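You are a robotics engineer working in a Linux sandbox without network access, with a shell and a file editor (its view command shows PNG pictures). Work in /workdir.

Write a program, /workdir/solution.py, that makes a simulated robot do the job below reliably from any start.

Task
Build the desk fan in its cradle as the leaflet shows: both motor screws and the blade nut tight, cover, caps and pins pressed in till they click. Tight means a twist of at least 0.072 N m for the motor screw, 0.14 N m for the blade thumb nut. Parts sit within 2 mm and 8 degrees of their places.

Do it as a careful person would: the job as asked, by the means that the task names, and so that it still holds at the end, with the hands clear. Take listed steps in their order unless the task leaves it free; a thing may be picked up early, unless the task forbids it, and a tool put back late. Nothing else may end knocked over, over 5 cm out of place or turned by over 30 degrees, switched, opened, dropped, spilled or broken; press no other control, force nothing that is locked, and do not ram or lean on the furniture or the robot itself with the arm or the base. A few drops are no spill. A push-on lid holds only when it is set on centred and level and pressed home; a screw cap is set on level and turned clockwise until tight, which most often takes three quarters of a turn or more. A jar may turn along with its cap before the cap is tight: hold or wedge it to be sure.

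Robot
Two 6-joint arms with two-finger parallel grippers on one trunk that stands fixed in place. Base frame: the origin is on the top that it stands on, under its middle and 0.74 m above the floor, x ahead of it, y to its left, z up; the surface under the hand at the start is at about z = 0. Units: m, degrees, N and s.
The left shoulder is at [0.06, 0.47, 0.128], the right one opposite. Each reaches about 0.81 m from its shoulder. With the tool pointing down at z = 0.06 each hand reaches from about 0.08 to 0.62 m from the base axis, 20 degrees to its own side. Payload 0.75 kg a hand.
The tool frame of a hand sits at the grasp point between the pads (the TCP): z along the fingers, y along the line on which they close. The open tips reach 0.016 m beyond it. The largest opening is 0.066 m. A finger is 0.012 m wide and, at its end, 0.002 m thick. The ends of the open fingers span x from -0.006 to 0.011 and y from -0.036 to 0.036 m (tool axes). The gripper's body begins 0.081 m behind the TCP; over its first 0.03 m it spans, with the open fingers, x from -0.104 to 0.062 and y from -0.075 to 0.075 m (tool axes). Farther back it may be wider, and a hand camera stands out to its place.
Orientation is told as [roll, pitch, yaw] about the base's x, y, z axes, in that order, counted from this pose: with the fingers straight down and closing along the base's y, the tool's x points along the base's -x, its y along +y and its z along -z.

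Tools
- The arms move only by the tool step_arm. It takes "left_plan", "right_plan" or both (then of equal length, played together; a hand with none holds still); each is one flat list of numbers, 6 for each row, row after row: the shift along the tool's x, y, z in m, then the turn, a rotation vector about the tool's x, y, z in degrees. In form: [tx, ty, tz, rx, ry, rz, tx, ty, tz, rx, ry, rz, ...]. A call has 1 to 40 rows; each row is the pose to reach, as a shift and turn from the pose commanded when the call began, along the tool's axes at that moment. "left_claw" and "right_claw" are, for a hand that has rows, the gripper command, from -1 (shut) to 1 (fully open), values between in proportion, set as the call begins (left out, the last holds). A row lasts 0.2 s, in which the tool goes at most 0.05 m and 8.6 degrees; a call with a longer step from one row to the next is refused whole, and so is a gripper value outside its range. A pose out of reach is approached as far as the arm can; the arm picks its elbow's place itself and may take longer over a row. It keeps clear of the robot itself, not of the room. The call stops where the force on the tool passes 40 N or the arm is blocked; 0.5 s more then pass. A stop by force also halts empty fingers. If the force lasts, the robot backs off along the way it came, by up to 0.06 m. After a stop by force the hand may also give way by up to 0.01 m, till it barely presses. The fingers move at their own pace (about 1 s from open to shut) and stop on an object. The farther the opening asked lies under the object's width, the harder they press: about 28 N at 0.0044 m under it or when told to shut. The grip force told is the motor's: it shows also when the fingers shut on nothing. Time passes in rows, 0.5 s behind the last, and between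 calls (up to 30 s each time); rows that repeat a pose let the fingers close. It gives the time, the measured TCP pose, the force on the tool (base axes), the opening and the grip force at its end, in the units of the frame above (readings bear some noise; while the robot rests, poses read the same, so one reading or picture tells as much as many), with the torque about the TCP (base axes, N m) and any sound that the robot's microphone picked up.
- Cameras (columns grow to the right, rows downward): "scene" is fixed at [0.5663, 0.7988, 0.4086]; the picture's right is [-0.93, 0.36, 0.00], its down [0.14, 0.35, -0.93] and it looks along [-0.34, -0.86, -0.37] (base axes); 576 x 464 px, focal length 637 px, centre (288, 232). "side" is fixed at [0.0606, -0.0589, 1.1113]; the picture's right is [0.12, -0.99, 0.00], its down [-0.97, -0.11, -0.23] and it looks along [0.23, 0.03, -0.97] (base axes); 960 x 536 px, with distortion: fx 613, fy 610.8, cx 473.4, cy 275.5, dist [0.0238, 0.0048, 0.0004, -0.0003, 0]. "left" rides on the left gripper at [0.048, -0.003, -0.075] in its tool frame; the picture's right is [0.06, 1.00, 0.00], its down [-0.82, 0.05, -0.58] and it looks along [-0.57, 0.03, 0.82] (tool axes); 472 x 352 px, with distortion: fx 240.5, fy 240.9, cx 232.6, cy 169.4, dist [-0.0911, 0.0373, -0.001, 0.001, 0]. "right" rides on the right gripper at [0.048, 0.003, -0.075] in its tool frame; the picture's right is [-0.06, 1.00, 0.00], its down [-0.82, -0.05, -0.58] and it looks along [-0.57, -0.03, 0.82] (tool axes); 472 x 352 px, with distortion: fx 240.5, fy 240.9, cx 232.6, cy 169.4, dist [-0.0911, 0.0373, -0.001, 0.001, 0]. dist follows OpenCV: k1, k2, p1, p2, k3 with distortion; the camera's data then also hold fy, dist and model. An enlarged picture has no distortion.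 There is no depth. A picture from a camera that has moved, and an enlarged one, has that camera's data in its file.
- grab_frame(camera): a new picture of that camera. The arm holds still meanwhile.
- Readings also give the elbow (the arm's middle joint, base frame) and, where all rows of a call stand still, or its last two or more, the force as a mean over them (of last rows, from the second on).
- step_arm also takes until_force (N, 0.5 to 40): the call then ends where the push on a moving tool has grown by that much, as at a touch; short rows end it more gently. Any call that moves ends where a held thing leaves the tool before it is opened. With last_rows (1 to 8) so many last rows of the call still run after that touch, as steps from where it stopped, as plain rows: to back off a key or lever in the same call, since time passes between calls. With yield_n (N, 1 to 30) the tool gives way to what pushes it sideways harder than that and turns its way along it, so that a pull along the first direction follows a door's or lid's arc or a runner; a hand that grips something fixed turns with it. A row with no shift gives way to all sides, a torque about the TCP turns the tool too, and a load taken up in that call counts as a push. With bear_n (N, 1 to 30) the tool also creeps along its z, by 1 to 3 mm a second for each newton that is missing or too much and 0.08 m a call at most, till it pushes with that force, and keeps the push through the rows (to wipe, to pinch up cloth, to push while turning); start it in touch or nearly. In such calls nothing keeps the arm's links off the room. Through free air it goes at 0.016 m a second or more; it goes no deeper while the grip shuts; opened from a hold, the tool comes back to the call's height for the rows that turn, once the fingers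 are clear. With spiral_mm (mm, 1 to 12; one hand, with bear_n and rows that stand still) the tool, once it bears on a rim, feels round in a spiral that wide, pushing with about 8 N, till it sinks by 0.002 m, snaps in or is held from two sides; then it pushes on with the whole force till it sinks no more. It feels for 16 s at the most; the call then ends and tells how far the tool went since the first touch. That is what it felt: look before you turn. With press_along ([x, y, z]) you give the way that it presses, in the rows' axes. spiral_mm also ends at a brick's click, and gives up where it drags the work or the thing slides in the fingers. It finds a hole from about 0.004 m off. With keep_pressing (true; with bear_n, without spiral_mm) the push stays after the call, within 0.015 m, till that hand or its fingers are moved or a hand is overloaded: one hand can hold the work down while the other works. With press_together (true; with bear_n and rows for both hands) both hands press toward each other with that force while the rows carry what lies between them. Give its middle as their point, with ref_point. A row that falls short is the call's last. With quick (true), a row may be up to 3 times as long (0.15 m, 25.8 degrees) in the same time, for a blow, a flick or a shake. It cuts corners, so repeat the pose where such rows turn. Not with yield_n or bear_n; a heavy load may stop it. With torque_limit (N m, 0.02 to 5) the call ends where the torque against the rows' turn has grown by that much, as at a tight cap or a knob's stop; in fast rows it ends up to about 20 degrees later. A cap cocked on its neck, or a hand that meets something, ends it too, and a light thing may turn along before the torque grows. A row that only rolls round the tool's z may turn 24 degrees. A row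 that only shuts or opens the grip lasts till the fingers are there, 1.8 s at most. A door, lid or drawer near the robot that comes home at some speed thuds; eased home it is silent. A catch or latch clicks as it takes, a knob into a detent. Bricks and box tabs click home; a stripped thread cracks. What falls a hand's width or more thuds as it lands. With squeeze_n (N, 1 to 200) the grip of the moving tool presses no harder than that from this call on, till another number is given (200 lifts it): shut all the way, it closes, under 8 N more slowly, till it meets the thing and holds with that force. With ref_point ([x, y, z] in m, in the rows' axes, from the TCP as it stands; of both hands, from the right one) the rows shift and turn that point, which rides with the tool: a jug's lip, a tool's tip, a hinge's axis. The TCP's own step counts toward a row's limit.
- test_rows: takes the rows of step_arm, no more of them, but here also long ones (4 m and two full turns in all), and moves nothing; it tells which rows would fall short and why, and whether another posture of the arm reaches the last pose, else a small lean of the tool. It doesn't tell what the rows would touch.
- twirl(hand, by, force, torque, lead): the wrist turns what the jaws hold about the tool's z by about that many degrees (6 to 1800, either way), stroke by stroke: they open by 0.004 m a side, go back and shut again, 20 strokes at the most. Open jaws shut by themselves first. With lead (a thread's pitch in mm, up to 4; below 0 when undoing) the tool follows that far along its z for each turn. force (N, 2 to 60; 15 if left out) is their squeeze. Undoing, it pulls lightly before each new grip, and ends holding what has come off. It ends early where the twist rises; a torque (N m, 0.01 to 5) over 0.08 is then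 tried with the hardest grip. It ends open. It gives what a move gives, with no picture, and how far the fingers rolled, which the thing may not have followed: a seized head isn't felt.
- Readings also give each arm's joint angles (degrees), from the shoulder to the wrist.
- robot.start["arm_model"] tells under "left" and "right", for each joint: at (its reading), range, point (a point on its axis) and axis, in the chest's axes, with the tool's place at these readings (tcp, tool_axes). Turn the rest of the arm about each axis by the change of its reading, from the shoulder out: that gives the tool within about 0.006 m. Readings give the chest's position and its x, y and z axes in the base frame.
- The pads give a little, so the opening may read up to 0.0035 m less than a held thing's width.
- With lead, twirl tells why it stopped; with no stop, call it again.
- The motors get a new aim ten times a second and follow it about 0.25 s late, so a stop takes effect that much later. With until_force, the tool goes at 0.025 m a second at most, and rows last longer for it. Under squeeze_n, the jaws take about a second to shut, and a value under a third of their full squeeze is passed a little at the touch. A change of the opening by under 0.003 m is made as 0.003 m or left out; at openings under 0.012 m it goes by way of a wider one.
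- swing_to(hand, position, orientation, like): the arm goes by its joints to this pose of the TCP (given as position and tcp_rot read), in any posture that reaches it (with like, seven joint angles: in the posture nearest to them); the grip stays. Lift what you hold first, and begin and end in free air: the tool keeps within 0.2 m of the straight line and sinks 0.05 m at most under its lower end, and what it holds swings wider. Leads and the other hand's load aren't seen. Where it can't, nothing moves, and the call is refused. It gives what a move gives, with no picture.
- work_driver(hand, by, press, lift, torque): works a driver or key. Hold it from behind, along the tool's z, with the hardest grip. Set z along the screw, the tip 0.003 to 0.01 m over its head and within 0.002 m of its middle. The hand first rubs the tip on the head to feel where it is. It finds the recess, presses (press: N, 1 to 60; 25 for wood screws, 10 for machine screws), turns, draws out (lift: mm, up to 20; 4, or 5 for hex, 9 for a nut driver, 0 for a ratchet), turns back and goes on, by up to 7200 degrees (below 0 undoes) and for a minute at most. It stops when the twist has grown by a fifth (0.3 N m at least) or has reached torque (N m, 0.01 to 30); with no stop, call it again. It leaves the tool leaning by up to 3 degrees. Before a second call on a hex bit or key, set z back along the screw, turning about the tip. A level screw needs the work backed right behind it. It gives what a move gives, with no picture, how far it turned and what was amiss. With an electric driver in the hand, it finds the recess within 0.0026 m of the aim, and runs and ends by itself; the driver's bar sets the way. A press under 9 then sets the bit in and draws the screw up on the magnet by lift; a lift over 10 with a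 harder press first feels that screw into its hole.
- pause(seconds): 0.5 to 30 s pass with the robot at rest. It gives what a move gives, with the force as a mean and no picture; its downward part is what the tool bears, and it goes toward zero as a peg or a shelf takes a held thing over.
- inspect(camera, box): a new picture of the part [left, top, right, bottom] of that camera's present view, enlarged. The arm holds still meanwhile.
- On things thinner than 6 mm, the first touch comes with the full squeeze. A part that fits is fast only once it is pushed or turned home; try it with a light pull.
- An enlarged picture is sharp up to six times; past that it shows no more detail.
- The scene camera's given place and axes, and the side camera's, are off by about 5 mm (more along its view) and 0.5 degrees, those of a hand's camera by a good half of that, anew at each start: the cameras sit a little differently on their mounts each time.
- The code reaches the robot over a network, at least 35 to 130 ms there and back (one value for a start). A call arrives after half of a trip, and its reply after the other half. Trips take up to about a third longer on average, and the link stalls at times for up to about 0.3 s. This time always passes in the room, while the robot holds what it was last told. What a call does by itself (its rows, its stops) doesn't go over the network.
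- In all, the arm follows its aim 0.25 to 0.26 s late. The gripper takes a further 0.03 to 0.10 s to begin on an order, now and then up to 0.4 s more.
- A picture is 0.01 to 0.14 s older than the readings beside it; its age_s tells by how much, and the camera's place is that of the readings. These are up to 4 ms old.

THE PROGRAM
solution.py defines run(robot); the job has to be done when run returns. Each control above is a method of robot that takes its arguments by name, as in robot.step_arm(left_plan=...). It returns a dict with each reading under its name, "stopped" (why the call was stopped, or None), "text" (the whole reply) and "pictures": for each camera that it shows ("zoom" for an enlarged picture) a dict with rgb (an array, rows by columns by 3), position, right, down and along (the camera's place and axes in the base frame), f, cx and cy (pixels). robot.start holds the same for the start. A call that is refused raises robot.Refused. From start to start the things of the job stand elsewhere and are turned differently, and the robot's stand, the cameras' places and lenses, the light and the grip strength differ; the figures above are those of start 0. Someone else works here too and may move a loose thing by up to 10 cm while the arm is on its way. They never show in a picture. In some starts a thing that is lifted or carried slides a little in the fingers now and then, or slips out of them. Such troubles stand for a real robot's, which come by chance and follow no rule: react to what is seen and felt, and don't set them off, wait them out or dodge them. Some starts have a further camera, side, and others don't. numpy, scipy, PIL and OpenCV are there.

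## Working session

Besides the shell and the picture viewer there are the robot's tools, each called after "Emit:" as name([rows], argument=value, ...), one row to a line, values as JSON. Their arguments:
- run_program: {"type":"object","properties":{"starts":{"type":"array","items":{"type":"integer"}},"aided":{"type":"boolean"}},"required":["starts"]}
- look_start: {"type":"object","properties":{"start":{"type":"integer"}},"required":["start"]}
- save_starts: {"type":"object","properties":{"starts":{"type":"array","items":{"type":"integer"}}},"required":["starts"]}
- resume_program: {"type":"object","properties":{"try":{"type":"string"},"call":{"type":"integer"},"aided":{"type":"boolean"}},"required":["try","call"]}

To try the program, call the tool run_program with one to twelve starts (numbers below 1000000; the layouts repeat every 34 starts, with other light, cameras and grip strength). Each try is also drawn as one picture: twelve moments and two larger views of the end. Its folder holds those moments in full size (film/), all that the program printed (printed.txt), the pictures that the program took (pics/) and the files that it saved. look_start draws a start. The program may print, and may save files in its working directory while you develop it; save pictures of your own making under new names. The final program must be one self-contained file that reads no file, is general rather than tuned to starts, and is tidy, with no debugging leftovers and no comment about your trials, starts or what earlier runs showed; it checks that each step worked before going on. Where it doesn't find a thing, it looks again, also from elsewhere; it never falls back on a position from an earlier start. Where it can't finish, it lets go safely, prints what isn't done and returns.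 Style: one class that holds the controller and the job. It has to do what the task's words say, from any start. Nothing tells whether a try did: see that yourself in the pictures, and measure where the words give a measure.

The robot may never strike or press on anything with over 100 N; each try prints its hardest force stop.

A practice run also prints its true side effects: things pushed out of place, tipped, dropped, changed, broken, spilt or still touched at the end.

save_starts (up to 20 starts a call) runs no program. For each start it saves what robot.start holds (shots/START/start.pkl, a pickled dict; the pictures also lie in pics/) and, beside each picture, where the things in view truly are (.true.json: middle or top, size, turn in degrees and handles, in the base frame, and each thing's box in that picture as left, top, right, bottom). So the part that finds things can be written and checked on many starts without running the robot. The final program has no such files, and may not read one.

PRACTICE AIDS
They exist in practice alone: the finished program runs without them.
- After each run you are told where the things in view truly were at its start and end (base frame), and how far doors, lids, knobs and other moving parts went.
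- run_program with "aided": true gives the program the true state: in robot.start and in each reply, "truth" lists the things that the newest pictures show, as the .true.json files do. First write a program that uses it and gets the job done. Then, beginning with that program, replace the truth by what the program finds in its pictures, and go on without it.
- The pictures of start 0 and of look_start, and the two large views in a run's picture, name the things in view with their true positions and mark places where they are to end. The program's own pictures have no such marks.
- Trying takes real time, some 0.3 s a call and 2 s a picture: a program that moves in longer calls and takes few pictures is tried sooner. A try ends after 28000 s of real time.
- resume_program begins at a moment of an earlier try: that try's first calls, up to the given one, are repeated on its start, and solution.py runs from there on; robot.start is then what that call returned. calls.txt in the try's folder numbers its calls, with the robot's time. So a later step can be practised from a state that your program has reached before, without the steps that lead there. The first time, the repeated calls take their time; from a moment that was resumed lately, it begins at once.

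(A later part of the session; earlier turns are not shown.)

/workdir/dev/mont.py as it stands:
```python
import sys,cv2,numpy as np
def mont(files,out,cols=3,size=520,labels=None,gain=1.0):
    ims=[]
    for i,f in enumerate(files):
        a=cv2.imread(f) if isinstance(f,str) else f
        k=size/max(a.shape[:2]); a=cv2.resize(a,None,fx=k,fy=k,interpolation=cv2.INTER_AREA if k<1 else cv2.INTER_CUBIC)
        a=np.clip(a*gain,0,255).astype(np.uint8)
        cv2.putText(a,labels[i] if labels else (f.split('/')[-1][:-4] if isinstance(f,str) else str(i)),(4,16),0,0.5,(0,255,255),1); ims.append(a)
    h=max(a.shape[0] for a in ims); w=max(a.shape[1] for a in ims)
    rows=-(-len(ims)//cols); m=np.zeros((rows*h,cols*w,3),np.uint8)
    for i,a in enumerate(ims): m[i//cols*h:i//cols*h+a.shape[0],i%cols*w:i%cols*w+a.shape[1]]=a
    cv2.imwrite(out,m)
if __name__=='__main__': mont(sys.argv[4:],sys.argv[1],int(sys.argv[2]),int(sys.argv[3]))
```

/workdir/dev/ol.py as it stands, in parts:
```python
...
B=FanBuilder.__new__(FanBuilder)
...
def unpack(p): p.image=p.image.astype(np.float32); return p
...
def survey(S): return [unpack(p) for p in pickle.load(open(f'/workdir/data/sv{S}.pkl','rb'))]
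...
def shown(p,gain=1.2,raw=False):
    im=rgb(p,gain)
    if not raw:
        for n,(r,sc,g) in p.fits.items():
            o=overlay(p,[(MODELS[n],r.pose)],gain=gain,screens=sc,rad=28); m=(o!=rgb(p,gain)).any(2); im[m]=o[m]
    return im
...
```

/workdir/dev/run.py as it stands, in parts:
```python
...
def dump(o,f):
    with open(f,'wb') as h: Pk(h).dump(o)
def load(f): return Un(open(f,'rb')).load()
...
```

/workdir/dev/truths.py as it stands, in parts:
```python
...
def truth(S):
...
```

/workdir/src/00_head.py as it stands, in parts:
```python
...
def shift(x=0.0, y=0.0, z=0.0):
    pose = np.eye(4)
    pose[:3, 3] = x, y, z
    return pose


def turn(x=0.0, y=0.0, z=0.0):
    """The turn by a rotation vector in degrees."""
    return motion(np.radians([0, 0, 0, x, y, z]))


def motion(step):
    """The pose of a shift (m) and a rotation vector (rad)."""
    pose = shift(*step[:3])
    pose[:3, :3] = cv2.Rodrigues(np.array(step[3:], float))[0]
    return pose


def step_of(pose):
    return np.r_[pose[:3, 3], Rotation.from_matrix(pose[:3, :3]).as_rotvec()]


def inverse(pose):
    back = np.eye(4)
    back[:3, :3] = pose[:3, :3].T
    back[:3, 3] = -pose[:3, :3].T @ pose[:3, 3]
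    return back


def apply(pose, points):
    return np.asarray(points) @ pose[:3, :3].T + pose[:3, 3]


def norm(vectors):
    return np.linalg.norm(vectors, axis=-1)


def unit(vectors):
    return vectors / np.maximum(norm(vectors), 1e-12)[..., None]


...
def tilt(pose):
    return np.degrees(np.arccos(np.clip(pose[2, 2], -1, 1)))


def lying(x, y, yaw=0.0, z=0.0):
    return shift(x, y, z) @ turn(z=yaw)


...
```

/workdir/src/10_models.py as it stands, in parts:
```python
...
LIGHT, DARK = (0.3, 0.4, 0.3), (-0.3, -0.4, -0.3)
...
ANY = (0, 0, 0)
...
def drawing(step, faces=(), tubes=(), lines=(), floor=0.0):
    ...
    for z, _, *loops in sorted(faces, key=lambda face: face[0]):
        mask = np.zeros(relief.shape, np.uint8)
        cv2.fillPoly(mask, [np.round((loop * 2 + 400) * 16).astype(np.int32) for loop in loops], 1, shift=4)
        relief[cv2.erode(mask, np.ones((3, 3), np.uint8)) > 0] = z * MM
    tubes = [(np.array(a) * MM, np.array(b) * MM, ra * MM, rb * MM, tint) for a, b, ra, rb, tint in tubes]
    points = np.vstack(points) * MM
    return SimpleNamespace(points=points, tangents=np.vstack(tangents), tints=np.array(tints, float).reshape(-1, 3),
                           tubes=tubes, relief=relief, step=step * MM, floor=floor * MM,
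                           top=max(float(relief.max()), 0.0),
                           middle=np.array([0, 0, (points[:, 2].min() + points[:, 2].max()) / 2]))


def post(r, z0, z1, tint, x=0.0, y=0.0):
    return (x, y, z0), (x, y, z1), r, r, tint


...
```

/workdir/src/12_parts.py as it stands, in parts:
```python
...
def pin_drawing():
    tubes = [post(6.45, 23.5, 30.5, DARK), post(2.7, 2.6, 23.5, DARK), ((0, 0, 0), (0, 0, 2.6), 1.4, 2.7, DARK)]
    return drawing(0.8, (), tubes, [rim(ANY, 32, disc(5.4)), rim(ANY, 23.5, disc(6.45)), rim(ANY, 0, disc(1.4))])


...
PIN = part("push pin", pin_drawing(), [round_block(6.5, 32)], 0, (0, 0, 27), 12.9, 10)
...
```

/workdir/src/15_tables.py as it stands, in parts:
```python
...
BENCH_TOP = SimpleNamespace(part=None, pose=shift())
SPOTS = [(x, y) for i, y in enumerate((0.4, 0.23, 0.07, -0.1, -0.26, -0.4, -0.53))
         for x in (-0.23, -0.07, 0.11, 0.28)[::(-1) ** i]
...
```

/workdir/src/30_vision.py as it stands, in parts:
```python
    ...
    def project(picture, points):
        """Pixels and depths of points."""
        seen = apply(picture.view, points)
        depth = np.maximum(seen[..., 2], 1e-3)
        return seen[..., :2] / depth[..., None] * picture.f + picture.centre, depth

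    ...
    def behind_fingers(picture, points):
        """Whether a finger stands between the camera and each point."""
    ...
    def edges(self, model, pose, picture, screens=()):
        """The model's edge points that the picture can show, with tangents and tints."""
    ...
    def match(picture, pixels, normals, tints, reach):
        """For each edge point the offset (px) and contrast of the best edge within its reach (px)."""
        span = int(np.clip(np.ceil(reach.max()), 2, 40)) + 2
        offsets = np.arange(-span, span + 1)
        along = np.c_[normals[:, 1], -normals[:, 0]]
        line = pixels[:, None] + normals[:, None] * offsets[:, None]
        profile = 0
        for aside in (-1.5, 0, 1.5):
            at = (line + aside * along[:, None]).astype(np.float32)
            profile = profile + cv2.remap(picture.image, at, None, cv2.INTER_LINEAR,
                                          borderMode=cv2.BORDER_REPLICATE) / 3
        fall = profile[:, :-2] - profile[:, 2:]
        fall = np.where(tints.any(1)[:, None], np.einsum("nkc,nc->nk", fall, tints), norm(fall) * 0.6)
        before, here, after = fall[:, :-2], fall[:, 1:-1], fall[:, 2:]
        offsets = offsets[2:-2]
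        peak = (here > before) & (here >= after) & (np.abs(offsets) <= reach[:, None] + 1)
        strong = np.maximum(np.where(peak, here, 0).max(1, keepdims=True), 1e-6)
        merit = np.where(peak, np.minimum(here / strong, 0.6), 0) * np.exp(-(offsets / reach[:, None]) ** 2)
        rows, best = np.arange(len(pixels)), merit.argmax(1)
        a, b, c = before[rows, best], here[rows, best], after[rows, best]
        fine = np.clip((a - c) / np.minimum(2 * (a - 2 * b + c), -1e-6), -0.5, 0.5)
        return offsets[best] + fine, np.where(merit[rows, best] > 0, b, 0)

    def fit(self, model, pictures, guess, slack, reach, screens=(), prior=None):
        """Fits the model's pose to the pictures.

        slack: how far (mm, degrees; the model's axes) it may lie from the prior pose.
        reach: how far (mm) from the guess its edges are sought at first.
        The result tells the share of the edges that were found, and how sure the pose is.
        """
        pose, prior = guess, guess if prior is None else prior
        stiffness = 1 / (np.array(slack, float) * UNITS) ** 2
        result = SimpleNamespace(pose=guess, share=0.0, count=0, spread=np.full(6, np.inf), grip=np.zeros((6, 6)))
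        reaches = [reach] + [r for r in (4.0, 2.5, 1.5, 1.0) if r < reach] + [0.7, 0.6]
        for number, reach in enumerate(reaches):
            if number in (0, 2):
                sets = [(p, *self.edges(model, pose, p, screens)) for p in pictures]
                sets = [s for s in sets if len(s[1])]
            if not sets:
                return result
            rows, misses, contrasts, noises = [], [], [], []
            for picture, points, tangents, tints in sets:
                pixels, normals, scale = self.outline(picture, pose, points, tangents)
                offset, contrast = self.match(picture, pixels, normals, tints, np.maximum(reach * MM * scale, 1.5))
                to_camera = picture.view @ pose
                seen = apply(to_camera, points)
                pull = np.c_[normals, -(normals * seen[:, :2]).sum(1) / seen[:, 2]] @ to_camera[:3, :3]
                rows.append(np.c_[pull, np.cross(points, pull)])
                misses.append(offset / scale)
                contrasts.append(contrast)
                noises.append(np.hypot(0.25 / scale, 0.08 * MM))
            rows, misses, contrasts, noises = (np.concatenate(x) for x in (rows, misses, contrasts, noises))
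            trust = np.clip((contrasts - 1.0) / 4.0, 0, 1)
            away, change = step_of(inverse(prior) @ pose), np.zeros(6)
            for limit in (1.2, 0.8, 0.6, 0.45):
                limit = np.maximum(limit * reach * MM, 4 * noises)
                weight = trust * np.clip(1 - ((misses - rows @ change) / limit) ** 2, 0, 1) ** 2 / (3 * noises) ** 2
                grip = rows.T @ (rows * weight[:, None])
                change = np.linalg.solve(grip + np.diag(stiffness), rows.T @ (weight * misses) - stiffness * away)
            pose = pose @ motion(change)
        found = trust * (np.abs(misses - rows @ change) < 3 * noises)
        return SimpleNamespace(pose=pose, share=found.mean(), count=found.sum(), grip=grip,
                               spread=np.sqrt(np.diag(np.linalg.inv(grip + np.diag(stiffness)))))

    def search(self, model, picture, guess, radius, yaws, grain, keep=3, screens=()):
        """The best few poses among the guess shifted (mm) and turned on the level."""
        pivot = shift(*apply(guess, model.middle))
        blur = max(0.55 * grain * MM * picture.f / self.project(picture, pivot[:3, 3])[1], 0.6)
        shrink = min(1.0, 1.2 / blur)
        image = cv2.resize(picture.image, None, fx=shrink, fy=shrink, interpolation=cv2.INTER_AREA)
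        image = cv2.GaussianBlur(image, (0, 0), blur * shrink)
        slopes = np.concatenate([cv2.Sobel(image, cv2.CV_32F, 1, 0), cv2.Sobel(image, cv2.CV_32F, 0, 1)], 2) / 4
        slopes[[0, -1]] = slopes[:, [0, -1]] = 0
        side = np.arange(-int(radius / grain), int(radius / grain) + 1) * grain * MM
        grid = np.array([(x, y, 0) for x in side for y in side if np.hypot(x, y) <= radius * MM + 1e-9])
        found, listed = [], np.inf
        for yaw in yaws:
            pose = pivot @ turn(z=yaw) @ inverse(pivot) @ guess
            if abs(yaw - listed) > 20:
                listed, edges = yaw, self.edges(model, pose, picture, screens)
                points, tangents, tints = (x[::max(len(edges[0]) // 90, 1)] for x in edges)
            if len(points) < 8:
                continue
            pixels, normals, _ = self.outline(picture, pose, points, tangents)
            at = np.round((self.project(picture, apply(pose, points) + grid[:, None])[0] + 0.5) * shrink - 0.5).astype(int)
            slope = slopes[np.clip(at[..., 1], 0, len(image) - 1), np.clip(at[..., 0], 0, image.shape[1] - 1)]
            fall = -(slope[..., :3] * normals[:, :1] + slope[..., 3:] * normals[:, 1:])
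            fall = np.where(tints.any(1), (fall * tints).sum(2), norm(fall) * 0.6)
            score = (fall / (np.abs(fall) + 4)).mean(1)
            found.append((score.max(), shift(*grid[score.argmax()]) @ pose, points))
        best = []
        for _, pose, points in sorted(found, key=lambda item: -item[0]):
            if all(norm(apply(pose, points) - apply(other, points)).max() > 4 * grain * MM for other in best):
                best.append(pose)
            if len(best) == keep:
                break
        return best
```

```bash
cd /workdir; cat > src/44_detect.py <<'E'

    # ------------------------------------------------------------- detecting

    @staticmethod
    def grain_of(image):
        """For each pixel how surely a sharp edge runs there, times the cosine and sine of twice its angle."""
        sharp = image - cv2.GaussianBlur(image, (0, 0), 2.5)
        across, down = (cv2.Sobel(sharp, cv2.CV_32F, *order) / 4 for order in ((1, 0), (0, 1)))
        energy = (across ** 2 + down ** 2).sum(2)
        scale = 1 / (energy + 5 * np.median(energy) + 2)
        return np.dstack([(across ** 2 - down ** 2).sum(2) * scale, 2 * (across * down).sum(2) * scale])

    def chart(self, pictures, z, cell):
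        """The pictures' edges as seen from straight above on a level, each place from the nearest picture."""
        xs, ys = (np.arange(*span, cell) * MM for span in AREA)
        grid = np.dstack([*np.meshgrid(xs, ys), np.full((len(ys), len(xs)), z * MM)])
        chart, nearest = np.zeros(grid.shape[:2] + (2,), np.float32), np.full(grid.shape[:2], np.inf)
        for picture in pictures:
            pixels = self.project(picture, grid)[0].astype(np.float32)
            off = np.abs(pixels / picture.image.shape[1::-1] - 0.5) * 2
            rows, columns = np.nonzero(off.max(2) < 0.96)
            if len(rows) > 400:
                box = np.s_[rows.min():rows.max() + 1, columns.min():columns.max() + 1]
                level = cv2.remap(picture.image, pixels[box], None, cv2.INTER_LINEAR, borderMode=cv2.BORDER_REPLICATE)
                cost = np.where(off.max(2) < 0.96, norm(off), np.inf)[box]
                better = cost < nearest[box]
                chart[box][better], nearest[box][better] = self.grain_of(level)[better], cost[better]
        return chart, grid

    def spot(self, model, rest, level, fold, pictures, count):
        """The poses at which the model's edges near a level (mm) match the pictures best.

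        rest: its pose at the bench's origin.
        """
        above = SimpleNamespace(view=inverse(shift(z=2) @ DOWN), f=2000, centre=np.array([500, 500]), hands=[],
                                image=np.empty((1000, 1000, 0)))
        points, tangents, _ = self.edges(model, rest, above)
        points, tangents = apply(rest, points) / MM, tangents @ rest[:3, :3].T
        near = np.abs(points[:, 2] - level) < 6.5
        points, angles = points[near, :2], np.arctan2(tangents[near, 1], tangents[near, 0])
        reach = norm(points).max()
        cell = 0.8 if reach < 22 else 1.5
        chart, grid = self.chart(pictures, level, cell)
        chart = cv2.GaussianBlur(chart, (0, 0), 1.0)
        half = int(reach / cell) + 2
        yaws = np.linspace(0, 360 / fold, int(2 * np.pi * reach / fold / (2.4 * cell)), endpoint=False) if fold else [0]
        best, turns = np.full(chart.shape[:2], -np.inf, np.float32), np.zeros(chart.shape[:2])
        chart = cv2.copyMakeBorder(chart, half, half, half, half, cv2.BORDER_CONSTANT)
        for yaw in yaws:
            at = np.round(points @ turn(z=yaw)[:2, :2].T / cell).astype(int) + half
            template = np.zeros((2 * half + 1, 2 * half + 1, 2), np.float32)
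            np.add.at(template, (at[:, 1], at[:, 0]), -np.c_[np.cos(2 * (angles + yaw * DEG)), np.sin(2 * (angles + yaw * DEG))])
            score = cv2.matchTemplate(chart, template, cv2.TM_CCORR) / len(points)
            turns[score > best], best = yaw, np.maximum(best, score)
        rows, columns = np.nonzero(best >= cv2.dilate(best, np.ones((9, 9), np.uint8)))
        order = np.argsort(-best[rows, columns])[:count]
        return [(best[r, c], lying(*grid[r, c, :2], turns[r, c]) @ rest) for r, c in zip(rows[order], columns[order])]
E
python3 - <<'E'
p='/workdir/src/15_tables.py'; s=open(p).read()
s=s.replace('SPOTS = [','AREA = (-330, 400), (-600, 520)\nSPOTS = [')
open(p,'w').write(s)
E
cat >> dev/ol.py <<'E'
KEYS=dict(housing=HOUSING,eared=MOTOR,rotor=ROTOR,nut=NUT,pack=BATTERY,board=BOARD,cover=COVER,wheel=WHEEL,guard=GUARD,pin=PIN,hub=HUB)
def true_at(S,P):
    from truths import truth
    k=next(k for k,p in KEYS.items() if p is P); return [t for t in truth(S)[0] if k in t['name']]
DATA=(0,5,7,10,12,18,21,1,6,9)
E
dev/py <<'E'
LV={HOUSING.name:43,MOTOR.name:23,ROTOR.name:6,NUT.name:13,BATTERY.name:13,BOARD.name:3,COVER.name:19,WHEEL.name:11,GUARD.name:21,HUB.name:10,PIN.name:5}
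for S in DATA[:4]:
    P=survey(S); out=[]; t0=time.time()
    for part in KEYS.values():
        rest=shift(z=.0049)@turn(y=80)@shift(z=-.016) if part is PIN else shift()
        c=B.spot(part.model,rest,LV[part.name],1 if part is PIN else part.fold,P,40)
        for t in true_at(S,part):
            d=[norm(apply(X,part.model.middle)[:2]-t['w'][:2]) for s,X in c]; i=next((i for i,x in enumerate(d) if x<.009),None)
            out.append(f'{part.name.split()[-1]}:{i}'+(f'({c[i][0]:.2f}/{c[i+1 if part is not PIN else 8][0]:.2f})' if i is not None and i<39 else ''))
    print(S,f'{time.time()-t0:.0f}s',*out)
E
```

```text
0 42s housing:0(0.73/0.60) motor:0(0.63/0.49) rotor:0(0.65/0.23) nut:7(0.50/0.50) battery:9(0.60/0.59) board:2(0.55/0.54) cover:0(0.90/0.61) cap:7(0.60/0.59) guard:0(0.74/0.49) pin:None pin:0(0.54/0.45) pin:None pin:19(0.43/0.45) cap:0(0.89/0.64)
5 41s housing:0(0.81/0.66) motor:0(0.63/0.45) rotor:0(0.65/0.24) nut:4(0.59/0.59) battery:0(0.73/0.67) board:2(0.52/0.51) cover:0(0.87/0.77) cap:10(0.57/0.57) guard:0(0.80/0.71) pin:0(0.54/0.44) pin:None pin:None pin:None cap:0(0.92/0.58)
7 41s housing:0(0.81/0.65) motor:0(0.63/0.53) rotor:0(0.66/0.21) nut:4(0.59/0.57) battery:0(0.83/0.69) board:2(0.60/0.58) cover:0(0.87/0.75) cap:3(0.70/0.69) guard:0(0.77/0.61) pin:None pin:None pin:None pin:None cap:0(0.73/0.61)
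10 42s housing:0(0.72/0.56) motor:0(0.61/0.51) rotor:0(0.69/0.26) nut:4(0.62/0.59) battery:0(0.72/0.67) board:6(0.48/0.47) cover:0(0.88/0.65) cap:4(0.72/0.66) guard:0(0.80/0.50) pin:0(0.57/0.46) pin:None pin:None pin:None cap:0(0.91/0.70)
```

```bash
cd /workdir; dev/py <<'E'
S=5; P=survey(S); ch,grid=B.chart(P,5,.8)
m=np.clip(norm(ch)*300,0,255).astype(np.uint8); im=cv2.cvtColor(m,cv2.COLOR_GRAY2BGR)
for t in true_at(S,PIN): cv2.circle(im,(int((t['w'][0]/MM-AREA[0][0])/.8),int((t['w'][1]/MM-AREA[1][0])/.8)),32,(0,0,255),1)
cv2.imwrite('/workdir/v/a.png',np.ascontiguousarray(im.transpose(1,0,2)[::-1,::-1]))
print(P[0].f,P[0].image.shape)
E
```

```text
368.4 (351, 472, 3)
```

View /workdir/v/a.png

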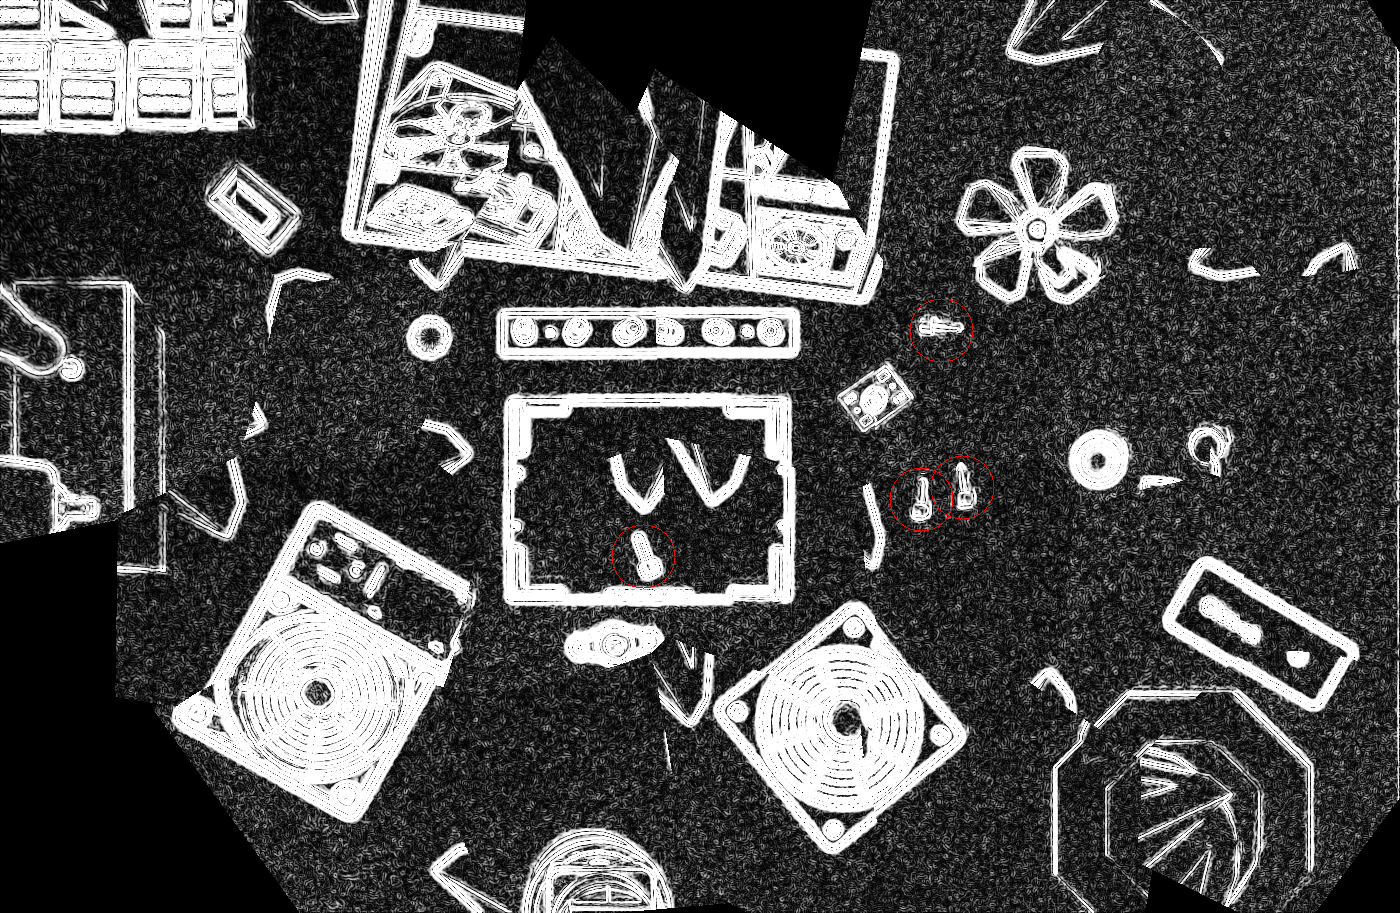

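```bash
cd /workdir; python3 - <<'E'
p='/workdir/src/44_detect.py'; s=open(p).read()
a=s.index('        sharp = image -'); c=s.index('    def spot(')
s=s[:a]+'''        across, down = (cv2.Sobel(image, cv2.CV_32F, *order) / 4 for order in ((1, 0), (0, 1)))
        energy = (across ** 2 + down ** 2).mean(2) + 1e-6
        ridge = np.maximum(np.sqrt(energy) - cv2.GaussianBlur(np.sqrt(energy), (0, 0), 1.5), 0) ** 2
        sure = ridge / (ridge + 0.8 * np.median(energy) + 0.1 + 0.01 * energy) / energy
        return np.dstack([(across ** 2 - down ** 2).mean(2) * sure, 2 * (across * down).mean(2) * sure])

    def chart(self, pictures, z, cell):
        """The pictures' edges as seen from straight above on a level, each place from its best picture."""
        origin = np.array([AREA[0][0], AREA[1][0], z]) * MM
        size = (np.ptp(AREA, axis=1) / cell).astype(int)
        chart, best = np.zeros((*size[::-1], 2), np.float32), np.zeros(size[::-1], np.float32)
        for picture in pictures:
            height, width = picture.image.shape[:2]
            pixels = np.dstack(np.meshgrid(np.linspace(0, width, 48), np.linspace(0, height, 36))).reshape(-1, 2)
            camera = inverse(picture.view)
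            rays = np.c_[(pixels - picture.centre) / picture.f, np.ones(len(pixels))] @ camera[:3, :3].T
            points = camera[:3, 3] + rays * ((origin[2] - camera[2, 3]) / np.minimum(rays[:, 2], -0.3))[:, None]
            free = np.pad(~self.behind_fingers(picture, points).reshape(36, 48)[1:-1, 1:-1], 1).astype(np.uint8)
            inward = np.clip(cv2.distanceTransform(free, cv2.DIST_L2, 3) - 1, 0, 9)
            worth = (inward * unit(rays)[:, 2].reshape(36, 48) ** 4).astype(np.float32)
            cells = (points - origin)[:, :2] / (cell * MM)
            low, high = np.clip([cells.min(0), cells.max(0)], 0, size).astype(int)
            if (high - low).min() > 20:
                warp = cv2.findHomography(cells[free.ravel() > 0] - low, pixels[free.ravel() > 0])[0]
                level, worth = (cv2.warpPerspective(image, warp, high - low, flags=cv2.INTER_LINEAR | cv2.WARP_INVERSE_MAP,
                                                    borderMode=cv2.BORDER_REPLICATE)
                                for image in (picture.image, cv2.resize(worth, (width, height))))
                box = np.s_[low[1]:high[1], low[0]:high[0]]
                better = worth > best[box]
                chart[box][better], best[box][better] = self.grain_of(level)[better], worth[better]
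        return chart, origin

'''+s[c:]
s=s.replace("chart, grid = self.chart","chart, origin = self.chart").replace("lying(*grid[r, c, :2], turns[r, c])","lying(*origin[:2] + np.array([c, r]) * cell * MM, turns[r, c])")
open(p,'w').write(s)
E
cat > /tmp/t1.py <<'E'
LV={HOUSING.name:43,MOTOR.name:23,ROTOR.name:6,NUT.name:13,BATTERY.name:13,BOARD.name:3,COVER.name:19,WHEEL.name:11,GUARD.name:21,HUB.name:10,PIN.name:5}
for S in DATA[:4]:
    P=survey(S); out=[]; t0=time.time()
    for part in KEYS.values():
        rest=shift(z=.0049)@turn(y=80)@shift(z=-.016) if part is PIN else shift()
        c=B.spot(part.model,rest,LV[part.name],1 if part is PIN else part.fold,P,40)
        for t in true_at(S,part):
            d=[norm(apply(X,part.model.middle)[:2]-t['w'][:2]) for s,X in c]; i=next((i for i,x in enumerate(d) if x<.009),None)
            out.append(f'{part.name.split()[-1]}:{i}'+(f'({c[i][0]:.2f}/{c[i+1 if part is not PIN else 8][0]:.2f})' if i is not None and i<39 else ''))
    print(S,f'{time.time()-t0:.0f}s',*out)
S=5; P=survey(S); ch,grid=B.chart(P,5,.8)
m=np.clip(norm(ch)*300,0,255).astype(np.uint8); im=cv2.cvtColor(m,cv2.COLOR_GRAY2BGR)
for t in true_at(S,PIN): cv2.circle(im,(int((t['w'][0]/MM-AREA[0][0])/.8),int((t['w'][1]/MM-AREA[1][0])/.8)),32,(0,0,255),1)
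cv2.imwrite('/workdir/v/a.png',np.ascontiguousarray(im.transpose(1,0,2)[::-1,::-1]))
E
dev/py < /tmp/t1.py
```

```text
0 23s housing:0(0.41/0.32) motor:0(0.40/0.21) rotor:0(0.47/0.10) nut:0(0.48/0.41) battery:0(0.40/0.34) board:1(0.31/0.29) cover:0(0.61/0.33) cap:0(0.55/0.54) guard:0(0.50/0.27) pin:37(0.24/0.28) pin:0(0.38/0.28) pin:6(0.29/0.28) pin:5(0.29/0.28) cap:0(0.58/0.30)
5 23s housing:0(0.42/0.35) motor:0(0.41/0.19) rotor:0(0.40/0.12) nut:0(0.51/0.41) battery:0(0.46/0.35) board:4(0.29/0.29) cover:0(0.58/0.38) cap:0(0.58/0.50) guard:0(0.52/0.35) pin:22(0.26/0.27) pin:None pin:None pin:None cap:0(0.57/0.33)
7 22s housing:0(0.42/0.34) motor:0(0.42/0.20) rotor:0(0.42/0.11) nut:0(0.51/0.42) battery:0(0.50/0.39) board:8(0.29/0.28) cover:0(0.55/0.36) cap:0(0.52/0.47) guard:0(0.54/0.29) pin:None pin:None pin:None pin:None cap:0(0.44/0.35)
10 20s housing:0(0.41/0.33) motor:0(0.39/0.22) rotor:0(0.46/0.12) nut:0(0.53/0.45) battery:0(0.37/0.33) board:6(0.27/0.27) cover:0(0.60/0.34) cap:0(0.55/0.49) guard:0(0.52/0.25) pin:0(0.40/0.28) pin:4(0.30/0.28) pin:None pin:None cap:0(0.60/0.32)
```

View /workdir/v/a.png

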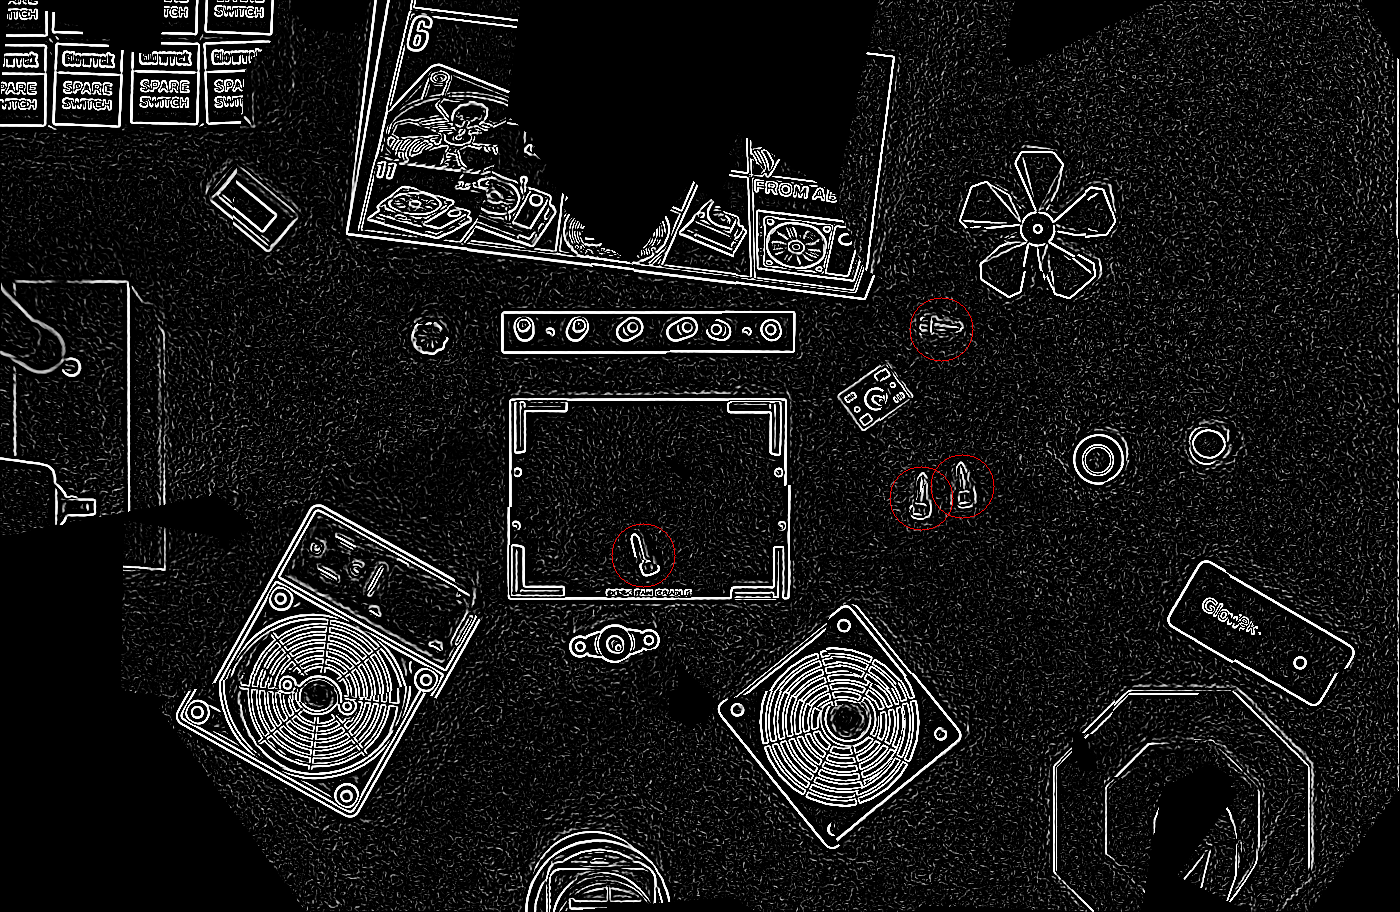

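```bash
cd /workdir; dev/py <<'E'
ims=[];L=[]
for S in DATA[2:]:
    for k,(t,ps) in enumerate(pickle.load(open(f'/workdir/data/pins{S}.pkl','rb'))):
        if ps:
            p=ps[0]; c=B.project(p,t['w'])[0].astype(int); im=np.pad(p.image,((200,200),(200,200),(0,0)))[c[1]+30:c[1]+370,c[0]+30:c[0]+370]
            ims.append(np.clip((im/255.)**.75*300,0,255).astype(np.uint8)[:,:,::-1].copy()); L.append(f"{S}.{k} z{t['w'][2]*1e3:.0f} t{t['tilt']}")
mont(ims,'/workdir/v/a.png',8,210,L)
E
```

```text
(no output)
```

View /workdir/v/a.png

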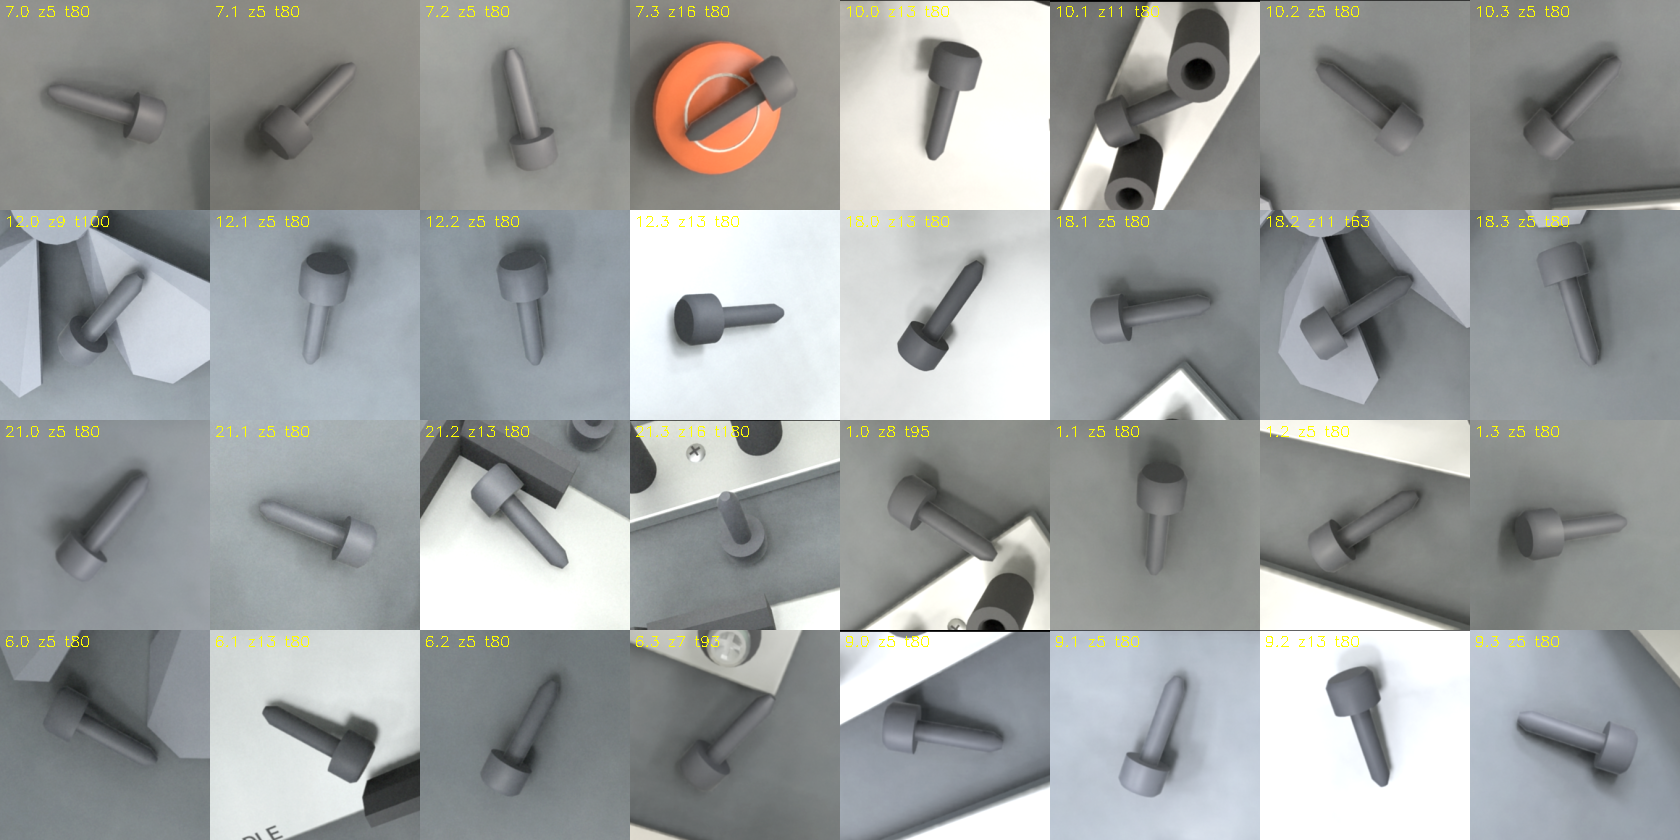

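```bash
cd /workdir; cp -r src /workdir/data/src_bak1; python3 - <<'E'
p='/workdir/src/30_vision.py'; s=open(p).read()
s=s.replace('''        fall = np.where(tints.any(1)[:, None], np.einsum("nkc,nc->nk", fall, tints), norm(fall) * 0.6)
''','''        sharp = norm(fall - cv2.blur(fall, (7, 1), borderType=cv2.BORDER_REPLICATE)) * 1.5
        fall = np.where(tints.any(1)[:, None], np.einsum("nkc,nc->nk", fall, tints), sharp)
''').replace("span = int(np.clip(np.ceil(reach.max()), 2, 40)) + 2","span = int(np.clip(np.ceil(reach.max()), 2, 40)) + 4")
# scale as a nuisance
s=s.replace('''        stiffness = 1 / (np.array(slack, float) * UNITS) ** 2
''','''        stiffness = 1 / np.r_[np.array(slack, float) * UNITS, model.doubt] ** 2
''').replace("rows.append(np.c_[pull, np.cross(points, pull)])","rows.append(np.c_[pull, np.cross(points, pull), (pull * (points - model.middle)).sum(1)])")
s=s.replace("away, change = step_of(inverse(prior) @ pose), np.zeros(6)","away, change = np.r_[step_of(inverse(prior) @ pose), 0], np.zeros(7)").replace("pose = pose @ motion(change)\n","pose = pose @ motion(change[:6])\n")
s=s.replace('''        return SimpleNamespace(pose=pose, share=found.mean(), count=found.sum(), grip=grip,
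                               spread=np.sqrt(np.diag(np.linalg.inv(grip + np.diag(stiffness)))))''','''        return SimpleNamespace(pose=pose, share=found.mean(), count=found.sum(), grip=grip[:6, :6], growth=change[6])''')
s=s.replace("count=0, spread=np.full(6, np.inf), grip","count=0, growth=0.0, grip")
a=s.index("        slopes = np.concatenate("); c=s.index("        side = np.arange(")
s=s[:a]+'''        fine = min(1.0, 2.2 * shrink)
        edges = self.grain_of(cv2.resize(picture.image, None, fx=fine, fy=fine, interpolation=cv2.INTER_AREA))
        edges = cv2.resize(cv2.GaussianBlur(edges, (0, 0), blur * fine), image.shape[1::-1]) * max(blur * fine, 1) * 1.5
        slopes = np.dstack([cv2.Sobel(image, cv2.CV_32F, 1, 0) / 4, cv2.Sobel(image, cv2.CV_32F, 0, 1) / 4, edges])
        slopes[[0, -1]] = slopes[:, [0, -1]] = 0
'''+s[c:]
s=s.replace('''            fall = -(slope[..., :3] * normals[:, :1] + slope[..., 3:] * normals[:, 1:])
            fall = np.where(tints.any(1), (fall * tints).sum(2), norm(fall) * 0.6)
            score = (fall / (np.abs(fall) + 4)).mean(1)
''','''            (x, y), fall = normals.T, -((slope[..., :3] * normals[:, :1] + slope[..., 3:6] * normals[:, 1:]) * tints).sum(2)
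            sharp = slope[..., 6] * (x * x - y * y) + slope[..., 7] * 2 * x * y
            score = np.where(tints.any(1), fall / (np.abs(fall) + 4), sharp).mean(1)
''').replace("listed, edges = yaw, self.edges(model, pose, picture, screens)\n                points, tangents, tints = (x[::max(len(edges[0]) // 90, 1)] for x in edges)","listed, shown = yaw, self.edges(model, pose, picture, screens)\n                points, tangents, tints = (x[::max(len(shown[0]) // 90, 1)] for x in shown)")
open(p,'w').write(s)
p='/workdir/src/10_models.py'; s=open(p).read()
s=s.replace("""                           top=max(float(relief.max()), 0.0),
""","""                           top=max(float(relief.max()), 0.0), doubt=0.3 * MM / np.ptp(points, axis=0).max(),
""")
open(p,'w').write(s)
p='/workdir/src/12_parts.py'; s=open(p).read()
s=s.replace("[post(6.45, 23.5, 30.5, DARK), post(2.7, 2.6, 23.5, DARK), ((0, 0, 0), (0, 0, 2.6), 1.4, 2.7, DARK)]","[post(6.45, 23.5, 30.5, ANY), post(2.7, 2.6, 23.5, ANY), ((0, 0, 0), (0, 0, 2.6), 1.4, 2.7, ANY)]")
open(p,'w').write(s)
E
cat > /tmp/t2.py <<'E'
rng=np.random.default_rng(0); ims=[];L=[]; res=[]
def lie(m,tl): return shift(*m)@turn(y=tl)@shift(z=-.016)
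for S in DATA[2:]:
    for k,(t,ps) in enumerate(pickle.load(open(f'/workdir/data/pins{S}.pkl','rb'))):
        row=[]; t0=time.time()
        for j,p in enumerate(ps):
            unpack(p); m=t['w'][:2]+rng.normal(0,.002,2); G=[]
            for z,tl in ((.005,80),(.013,80),(.008,97),(.016,180)):
                G+=B.search(PIN.model,p,lie((*m,z),tl),9,range(0,360,8) if tl<180 else (0,),1,2)
            F=[B.fit(PIN.model,[p],g,(6,6,6,14,14,.01),2.5) for g in G]; F=[B.fit(PIN.model,[p],f.pose,(6,6,6,14,14,.01),1) for f in sorted(F,key=lambda f:-f.count)[:3]]
            f=max(F,key=lambda f:f.count); c=apply(f.pose,(0,0,.016)); e=(c-t['w'])/MM
            row.append(f'{f.share:.2f} e({e[0]:.1f},{e[1]:.1f},{e[2]:.1f}) t{tilt(f.pose)-t["tilt"]:.0f}'); res.append((S,k,j,f))
        print(f'{S}.{k}',*row,sep=' | ')
pickle.dump(res,open('/tmp/pinfits.pkl','wb'))
E
time dev/py < /tmp/t2.py
```

```text
7.0 | 0.89 e(0.8,0.0,-0.5) t1 | 0.97 e(0.5,-0.3,1.0) t1 | 0.97 e(0.1,-0.9,-1.3) t5
7.1 | 0.93 e(-0.4,-1.5,2.1) t1 | 0.94 e(0.3,-1.2,0.4) t1 | 0.89 e(0.3,-1.2,0.6) t0
7.2 | 0.96 e(1.2,-0.3,0.3) t0 | 0.96 e(0.6,-0.6,0.1) t0 | 0.95 e(0.7,-0.1,-0.4) t3
7.3 | 0.90 e(-0.3,-0.2,1.7) t0 | 0.97 e(-0.2,-0.1,0.5) t1 | 0.98 e(0.0,-0.3,0.3) t3
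10.0 | 0.98 e(0.3,0.1,0.5) t1 | 0.98 e(0.1,0.0,0.9) t1 | 1.00 e(0.3,0.2,1.8) t2
10.1 | 0.79 e(-0.1,0.3,0.4) t0 | 0.81 e(-0.6,0.0,2.3) t-0 | 1.00 e(0.2,-0.1,1.2) t2
10.2 | 0.94 e(-0.7,-2.0,3.5) t-0 | 0.93 e(0.0,-0.9,0.6) t1 | 0.92 e(0.2,-0.8,-1.7) t4
10.3 | 0.90 e(-0.1,-1.5,2.3) t0 | 0.88 e(-1.2,-0.2,2.2) t0 | 0.87 e(-0.4,-1.0,1.1) t3
12.0 | 0.98 e(-0.1,-0.4,2.5) t-0 | 0.95 e(0.2,-0.4,0.3) t3 | 0.92 e(-0.0,0.2,1.8) t4
12.1 | 0.98 e(0.1,-0.7,0.7) t1 | 0.99 e(-0.4,-0.9,1.6) t2 | 0.95 e(0.0,-0.6,-0.4) t1
12.2 | 0.97 e(0.2,-1.1,0.9) t1 | 0.95 e(0.2,-1.0,0.8) t1 | 0.97 e(0.3,-1.0,1.1) t1
12.3 | 0.97 e(0.5,-0.5,1.1) t1 | 0.93 e(-0.5,-0.5,2.5) t-3 | 0.96 e(0.4,-0.4,1.9) t1
18.0 | 0.98 e(0.9,-0.7,1.5) t1 | 0.99 e(-0.6,0.4,1.1) t1 | 0.95 e(-0.4,0.2,1.8) t2
18.1 | 0.93 e(1.3,-0.1,0.8) t1 | 0.92 e(1.0,-0.2,-1.0) t1 | 0.95 e(0.9,0.2,-1.5) t3
18.2 | 0.92 e(1.5,0.2,1.5) t-2 | 0.97 e(2.5,0.3,2.0) t-0 | 0.76 e(2.3,0.1,-0.6) t42
18.3 | 0.96 e(1.5,-1.5,2.7) t-2 | 0.93 e(2.6,0.0,0.8) t1 | 0.90 e(1.8,-0.1,1.6) t1
21.0 | 0.88 e(-0.3,-1.3,2.5) t0 | 0.87 e(1.5,-1.7,-2.8) t-0 | 0.87 e(-0.2,-0.7,2.5) t1
21.1 | 0.97 e(1.1,0.3,-0.4) t1 | 0.96 e(0.8,-0.1,1.3) t1 | 0.95 e(0.6,-0.1,-0.4) t1
21.2 | 0.95 e(-0.4,0.2,3.2) t-5 | 0.99 e(0.7,0.5,1.0) t0 | 0.95 e(0.7,0.1,1.8) t1
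21.3 | 0.92 e(-1.0,-0.8,2.4) t-0 | 0.73 e(8.0,4.2,-8.9) t-87 | 0.76 e(-1.0,3.0,-4.9) t-93
1.0 | 0.92 e(0.1,-0.6,1.0) t0 | 0.94 e(1.3,-0.9,-1.6) t1 | 0.92 e(0.2,-0.4,-0.6) t1
1.1 | 0.96 e(-0.6,-0.6,0.3) t1 | 0.92 e(0.1,-0.9,-0.1) t-3 | 0.98 e(-0.4,-0.7,0.8) t1
1.2 | 0.95 e(-0.0,-0.1,0.6) t1 | 0.96 e(0.7,-0.2,-0.5) t1 | 0.92 e(0.0,-0.1,-1.5) t2
1.3 | 0.96 e(0.6,-0.3,1.4) t1 | 0.93 e(0.6,-0.8,0.9) t1 | 0.98 e(0.6,-0.7,0.9) t0
6.0 | 0.89 e(0.6,-0.8,1.5) t-2 | 0.84 e(2.0,-1.6,-1.7) t-5 | 0.91 e(0.4,-0.5,-0.1) t0
6.1 | 0.98 e(-0.2,0.0,0.7) t2 | 0.99 e(-0.1,-0.2,0.8) t1 | 0.97 e(-0.1,-0.2,1.3) t1
6.2 | 0.92 e(-0.2,0.5,0.2) t1 | 0.92 e(0.0,-0.4,0.8) t1 | 0.95 e(-0.3,-0.0,-0.1) t1
6.3 | 0.89 e(1.3,-0.9,0.4) t-1 | 0.87 e(1.1,0.1,2.5) t-0 | 0.82 e(1.3,-1.3,-3.2) t-4
9.0 | 0.93 e(0.8,-0.8,2.2) t-0 | 0.87 e(0.9,0.3,0.4) t-0 | 0.94 e(0.6,0.2,1.3) t1
9.1 | 0.96 e(0.2,-0.8,0.8) t0 | 0.10 e(-10.0,-1.0,7.9) t-0 | 0.13 e(-8.1,0.5,10.4) t99
9.2 | 0.98 e(0.8,-0.7,0.4) t1 | 0.99 e(0.2,-0.8,1.6) t-0 | 0.96 e(0.6,-0.8,1.5) t1
9.3 | 0.93 e(0.1,-0.4,0.8) t1 | 0.88 e(-0.1,-1.0,1.4) t3 | 0.94 e(0.4,-0.7,-0.0) t-0
real	1m2.355s
user	1m1.040s
sys	0m1.647s
```

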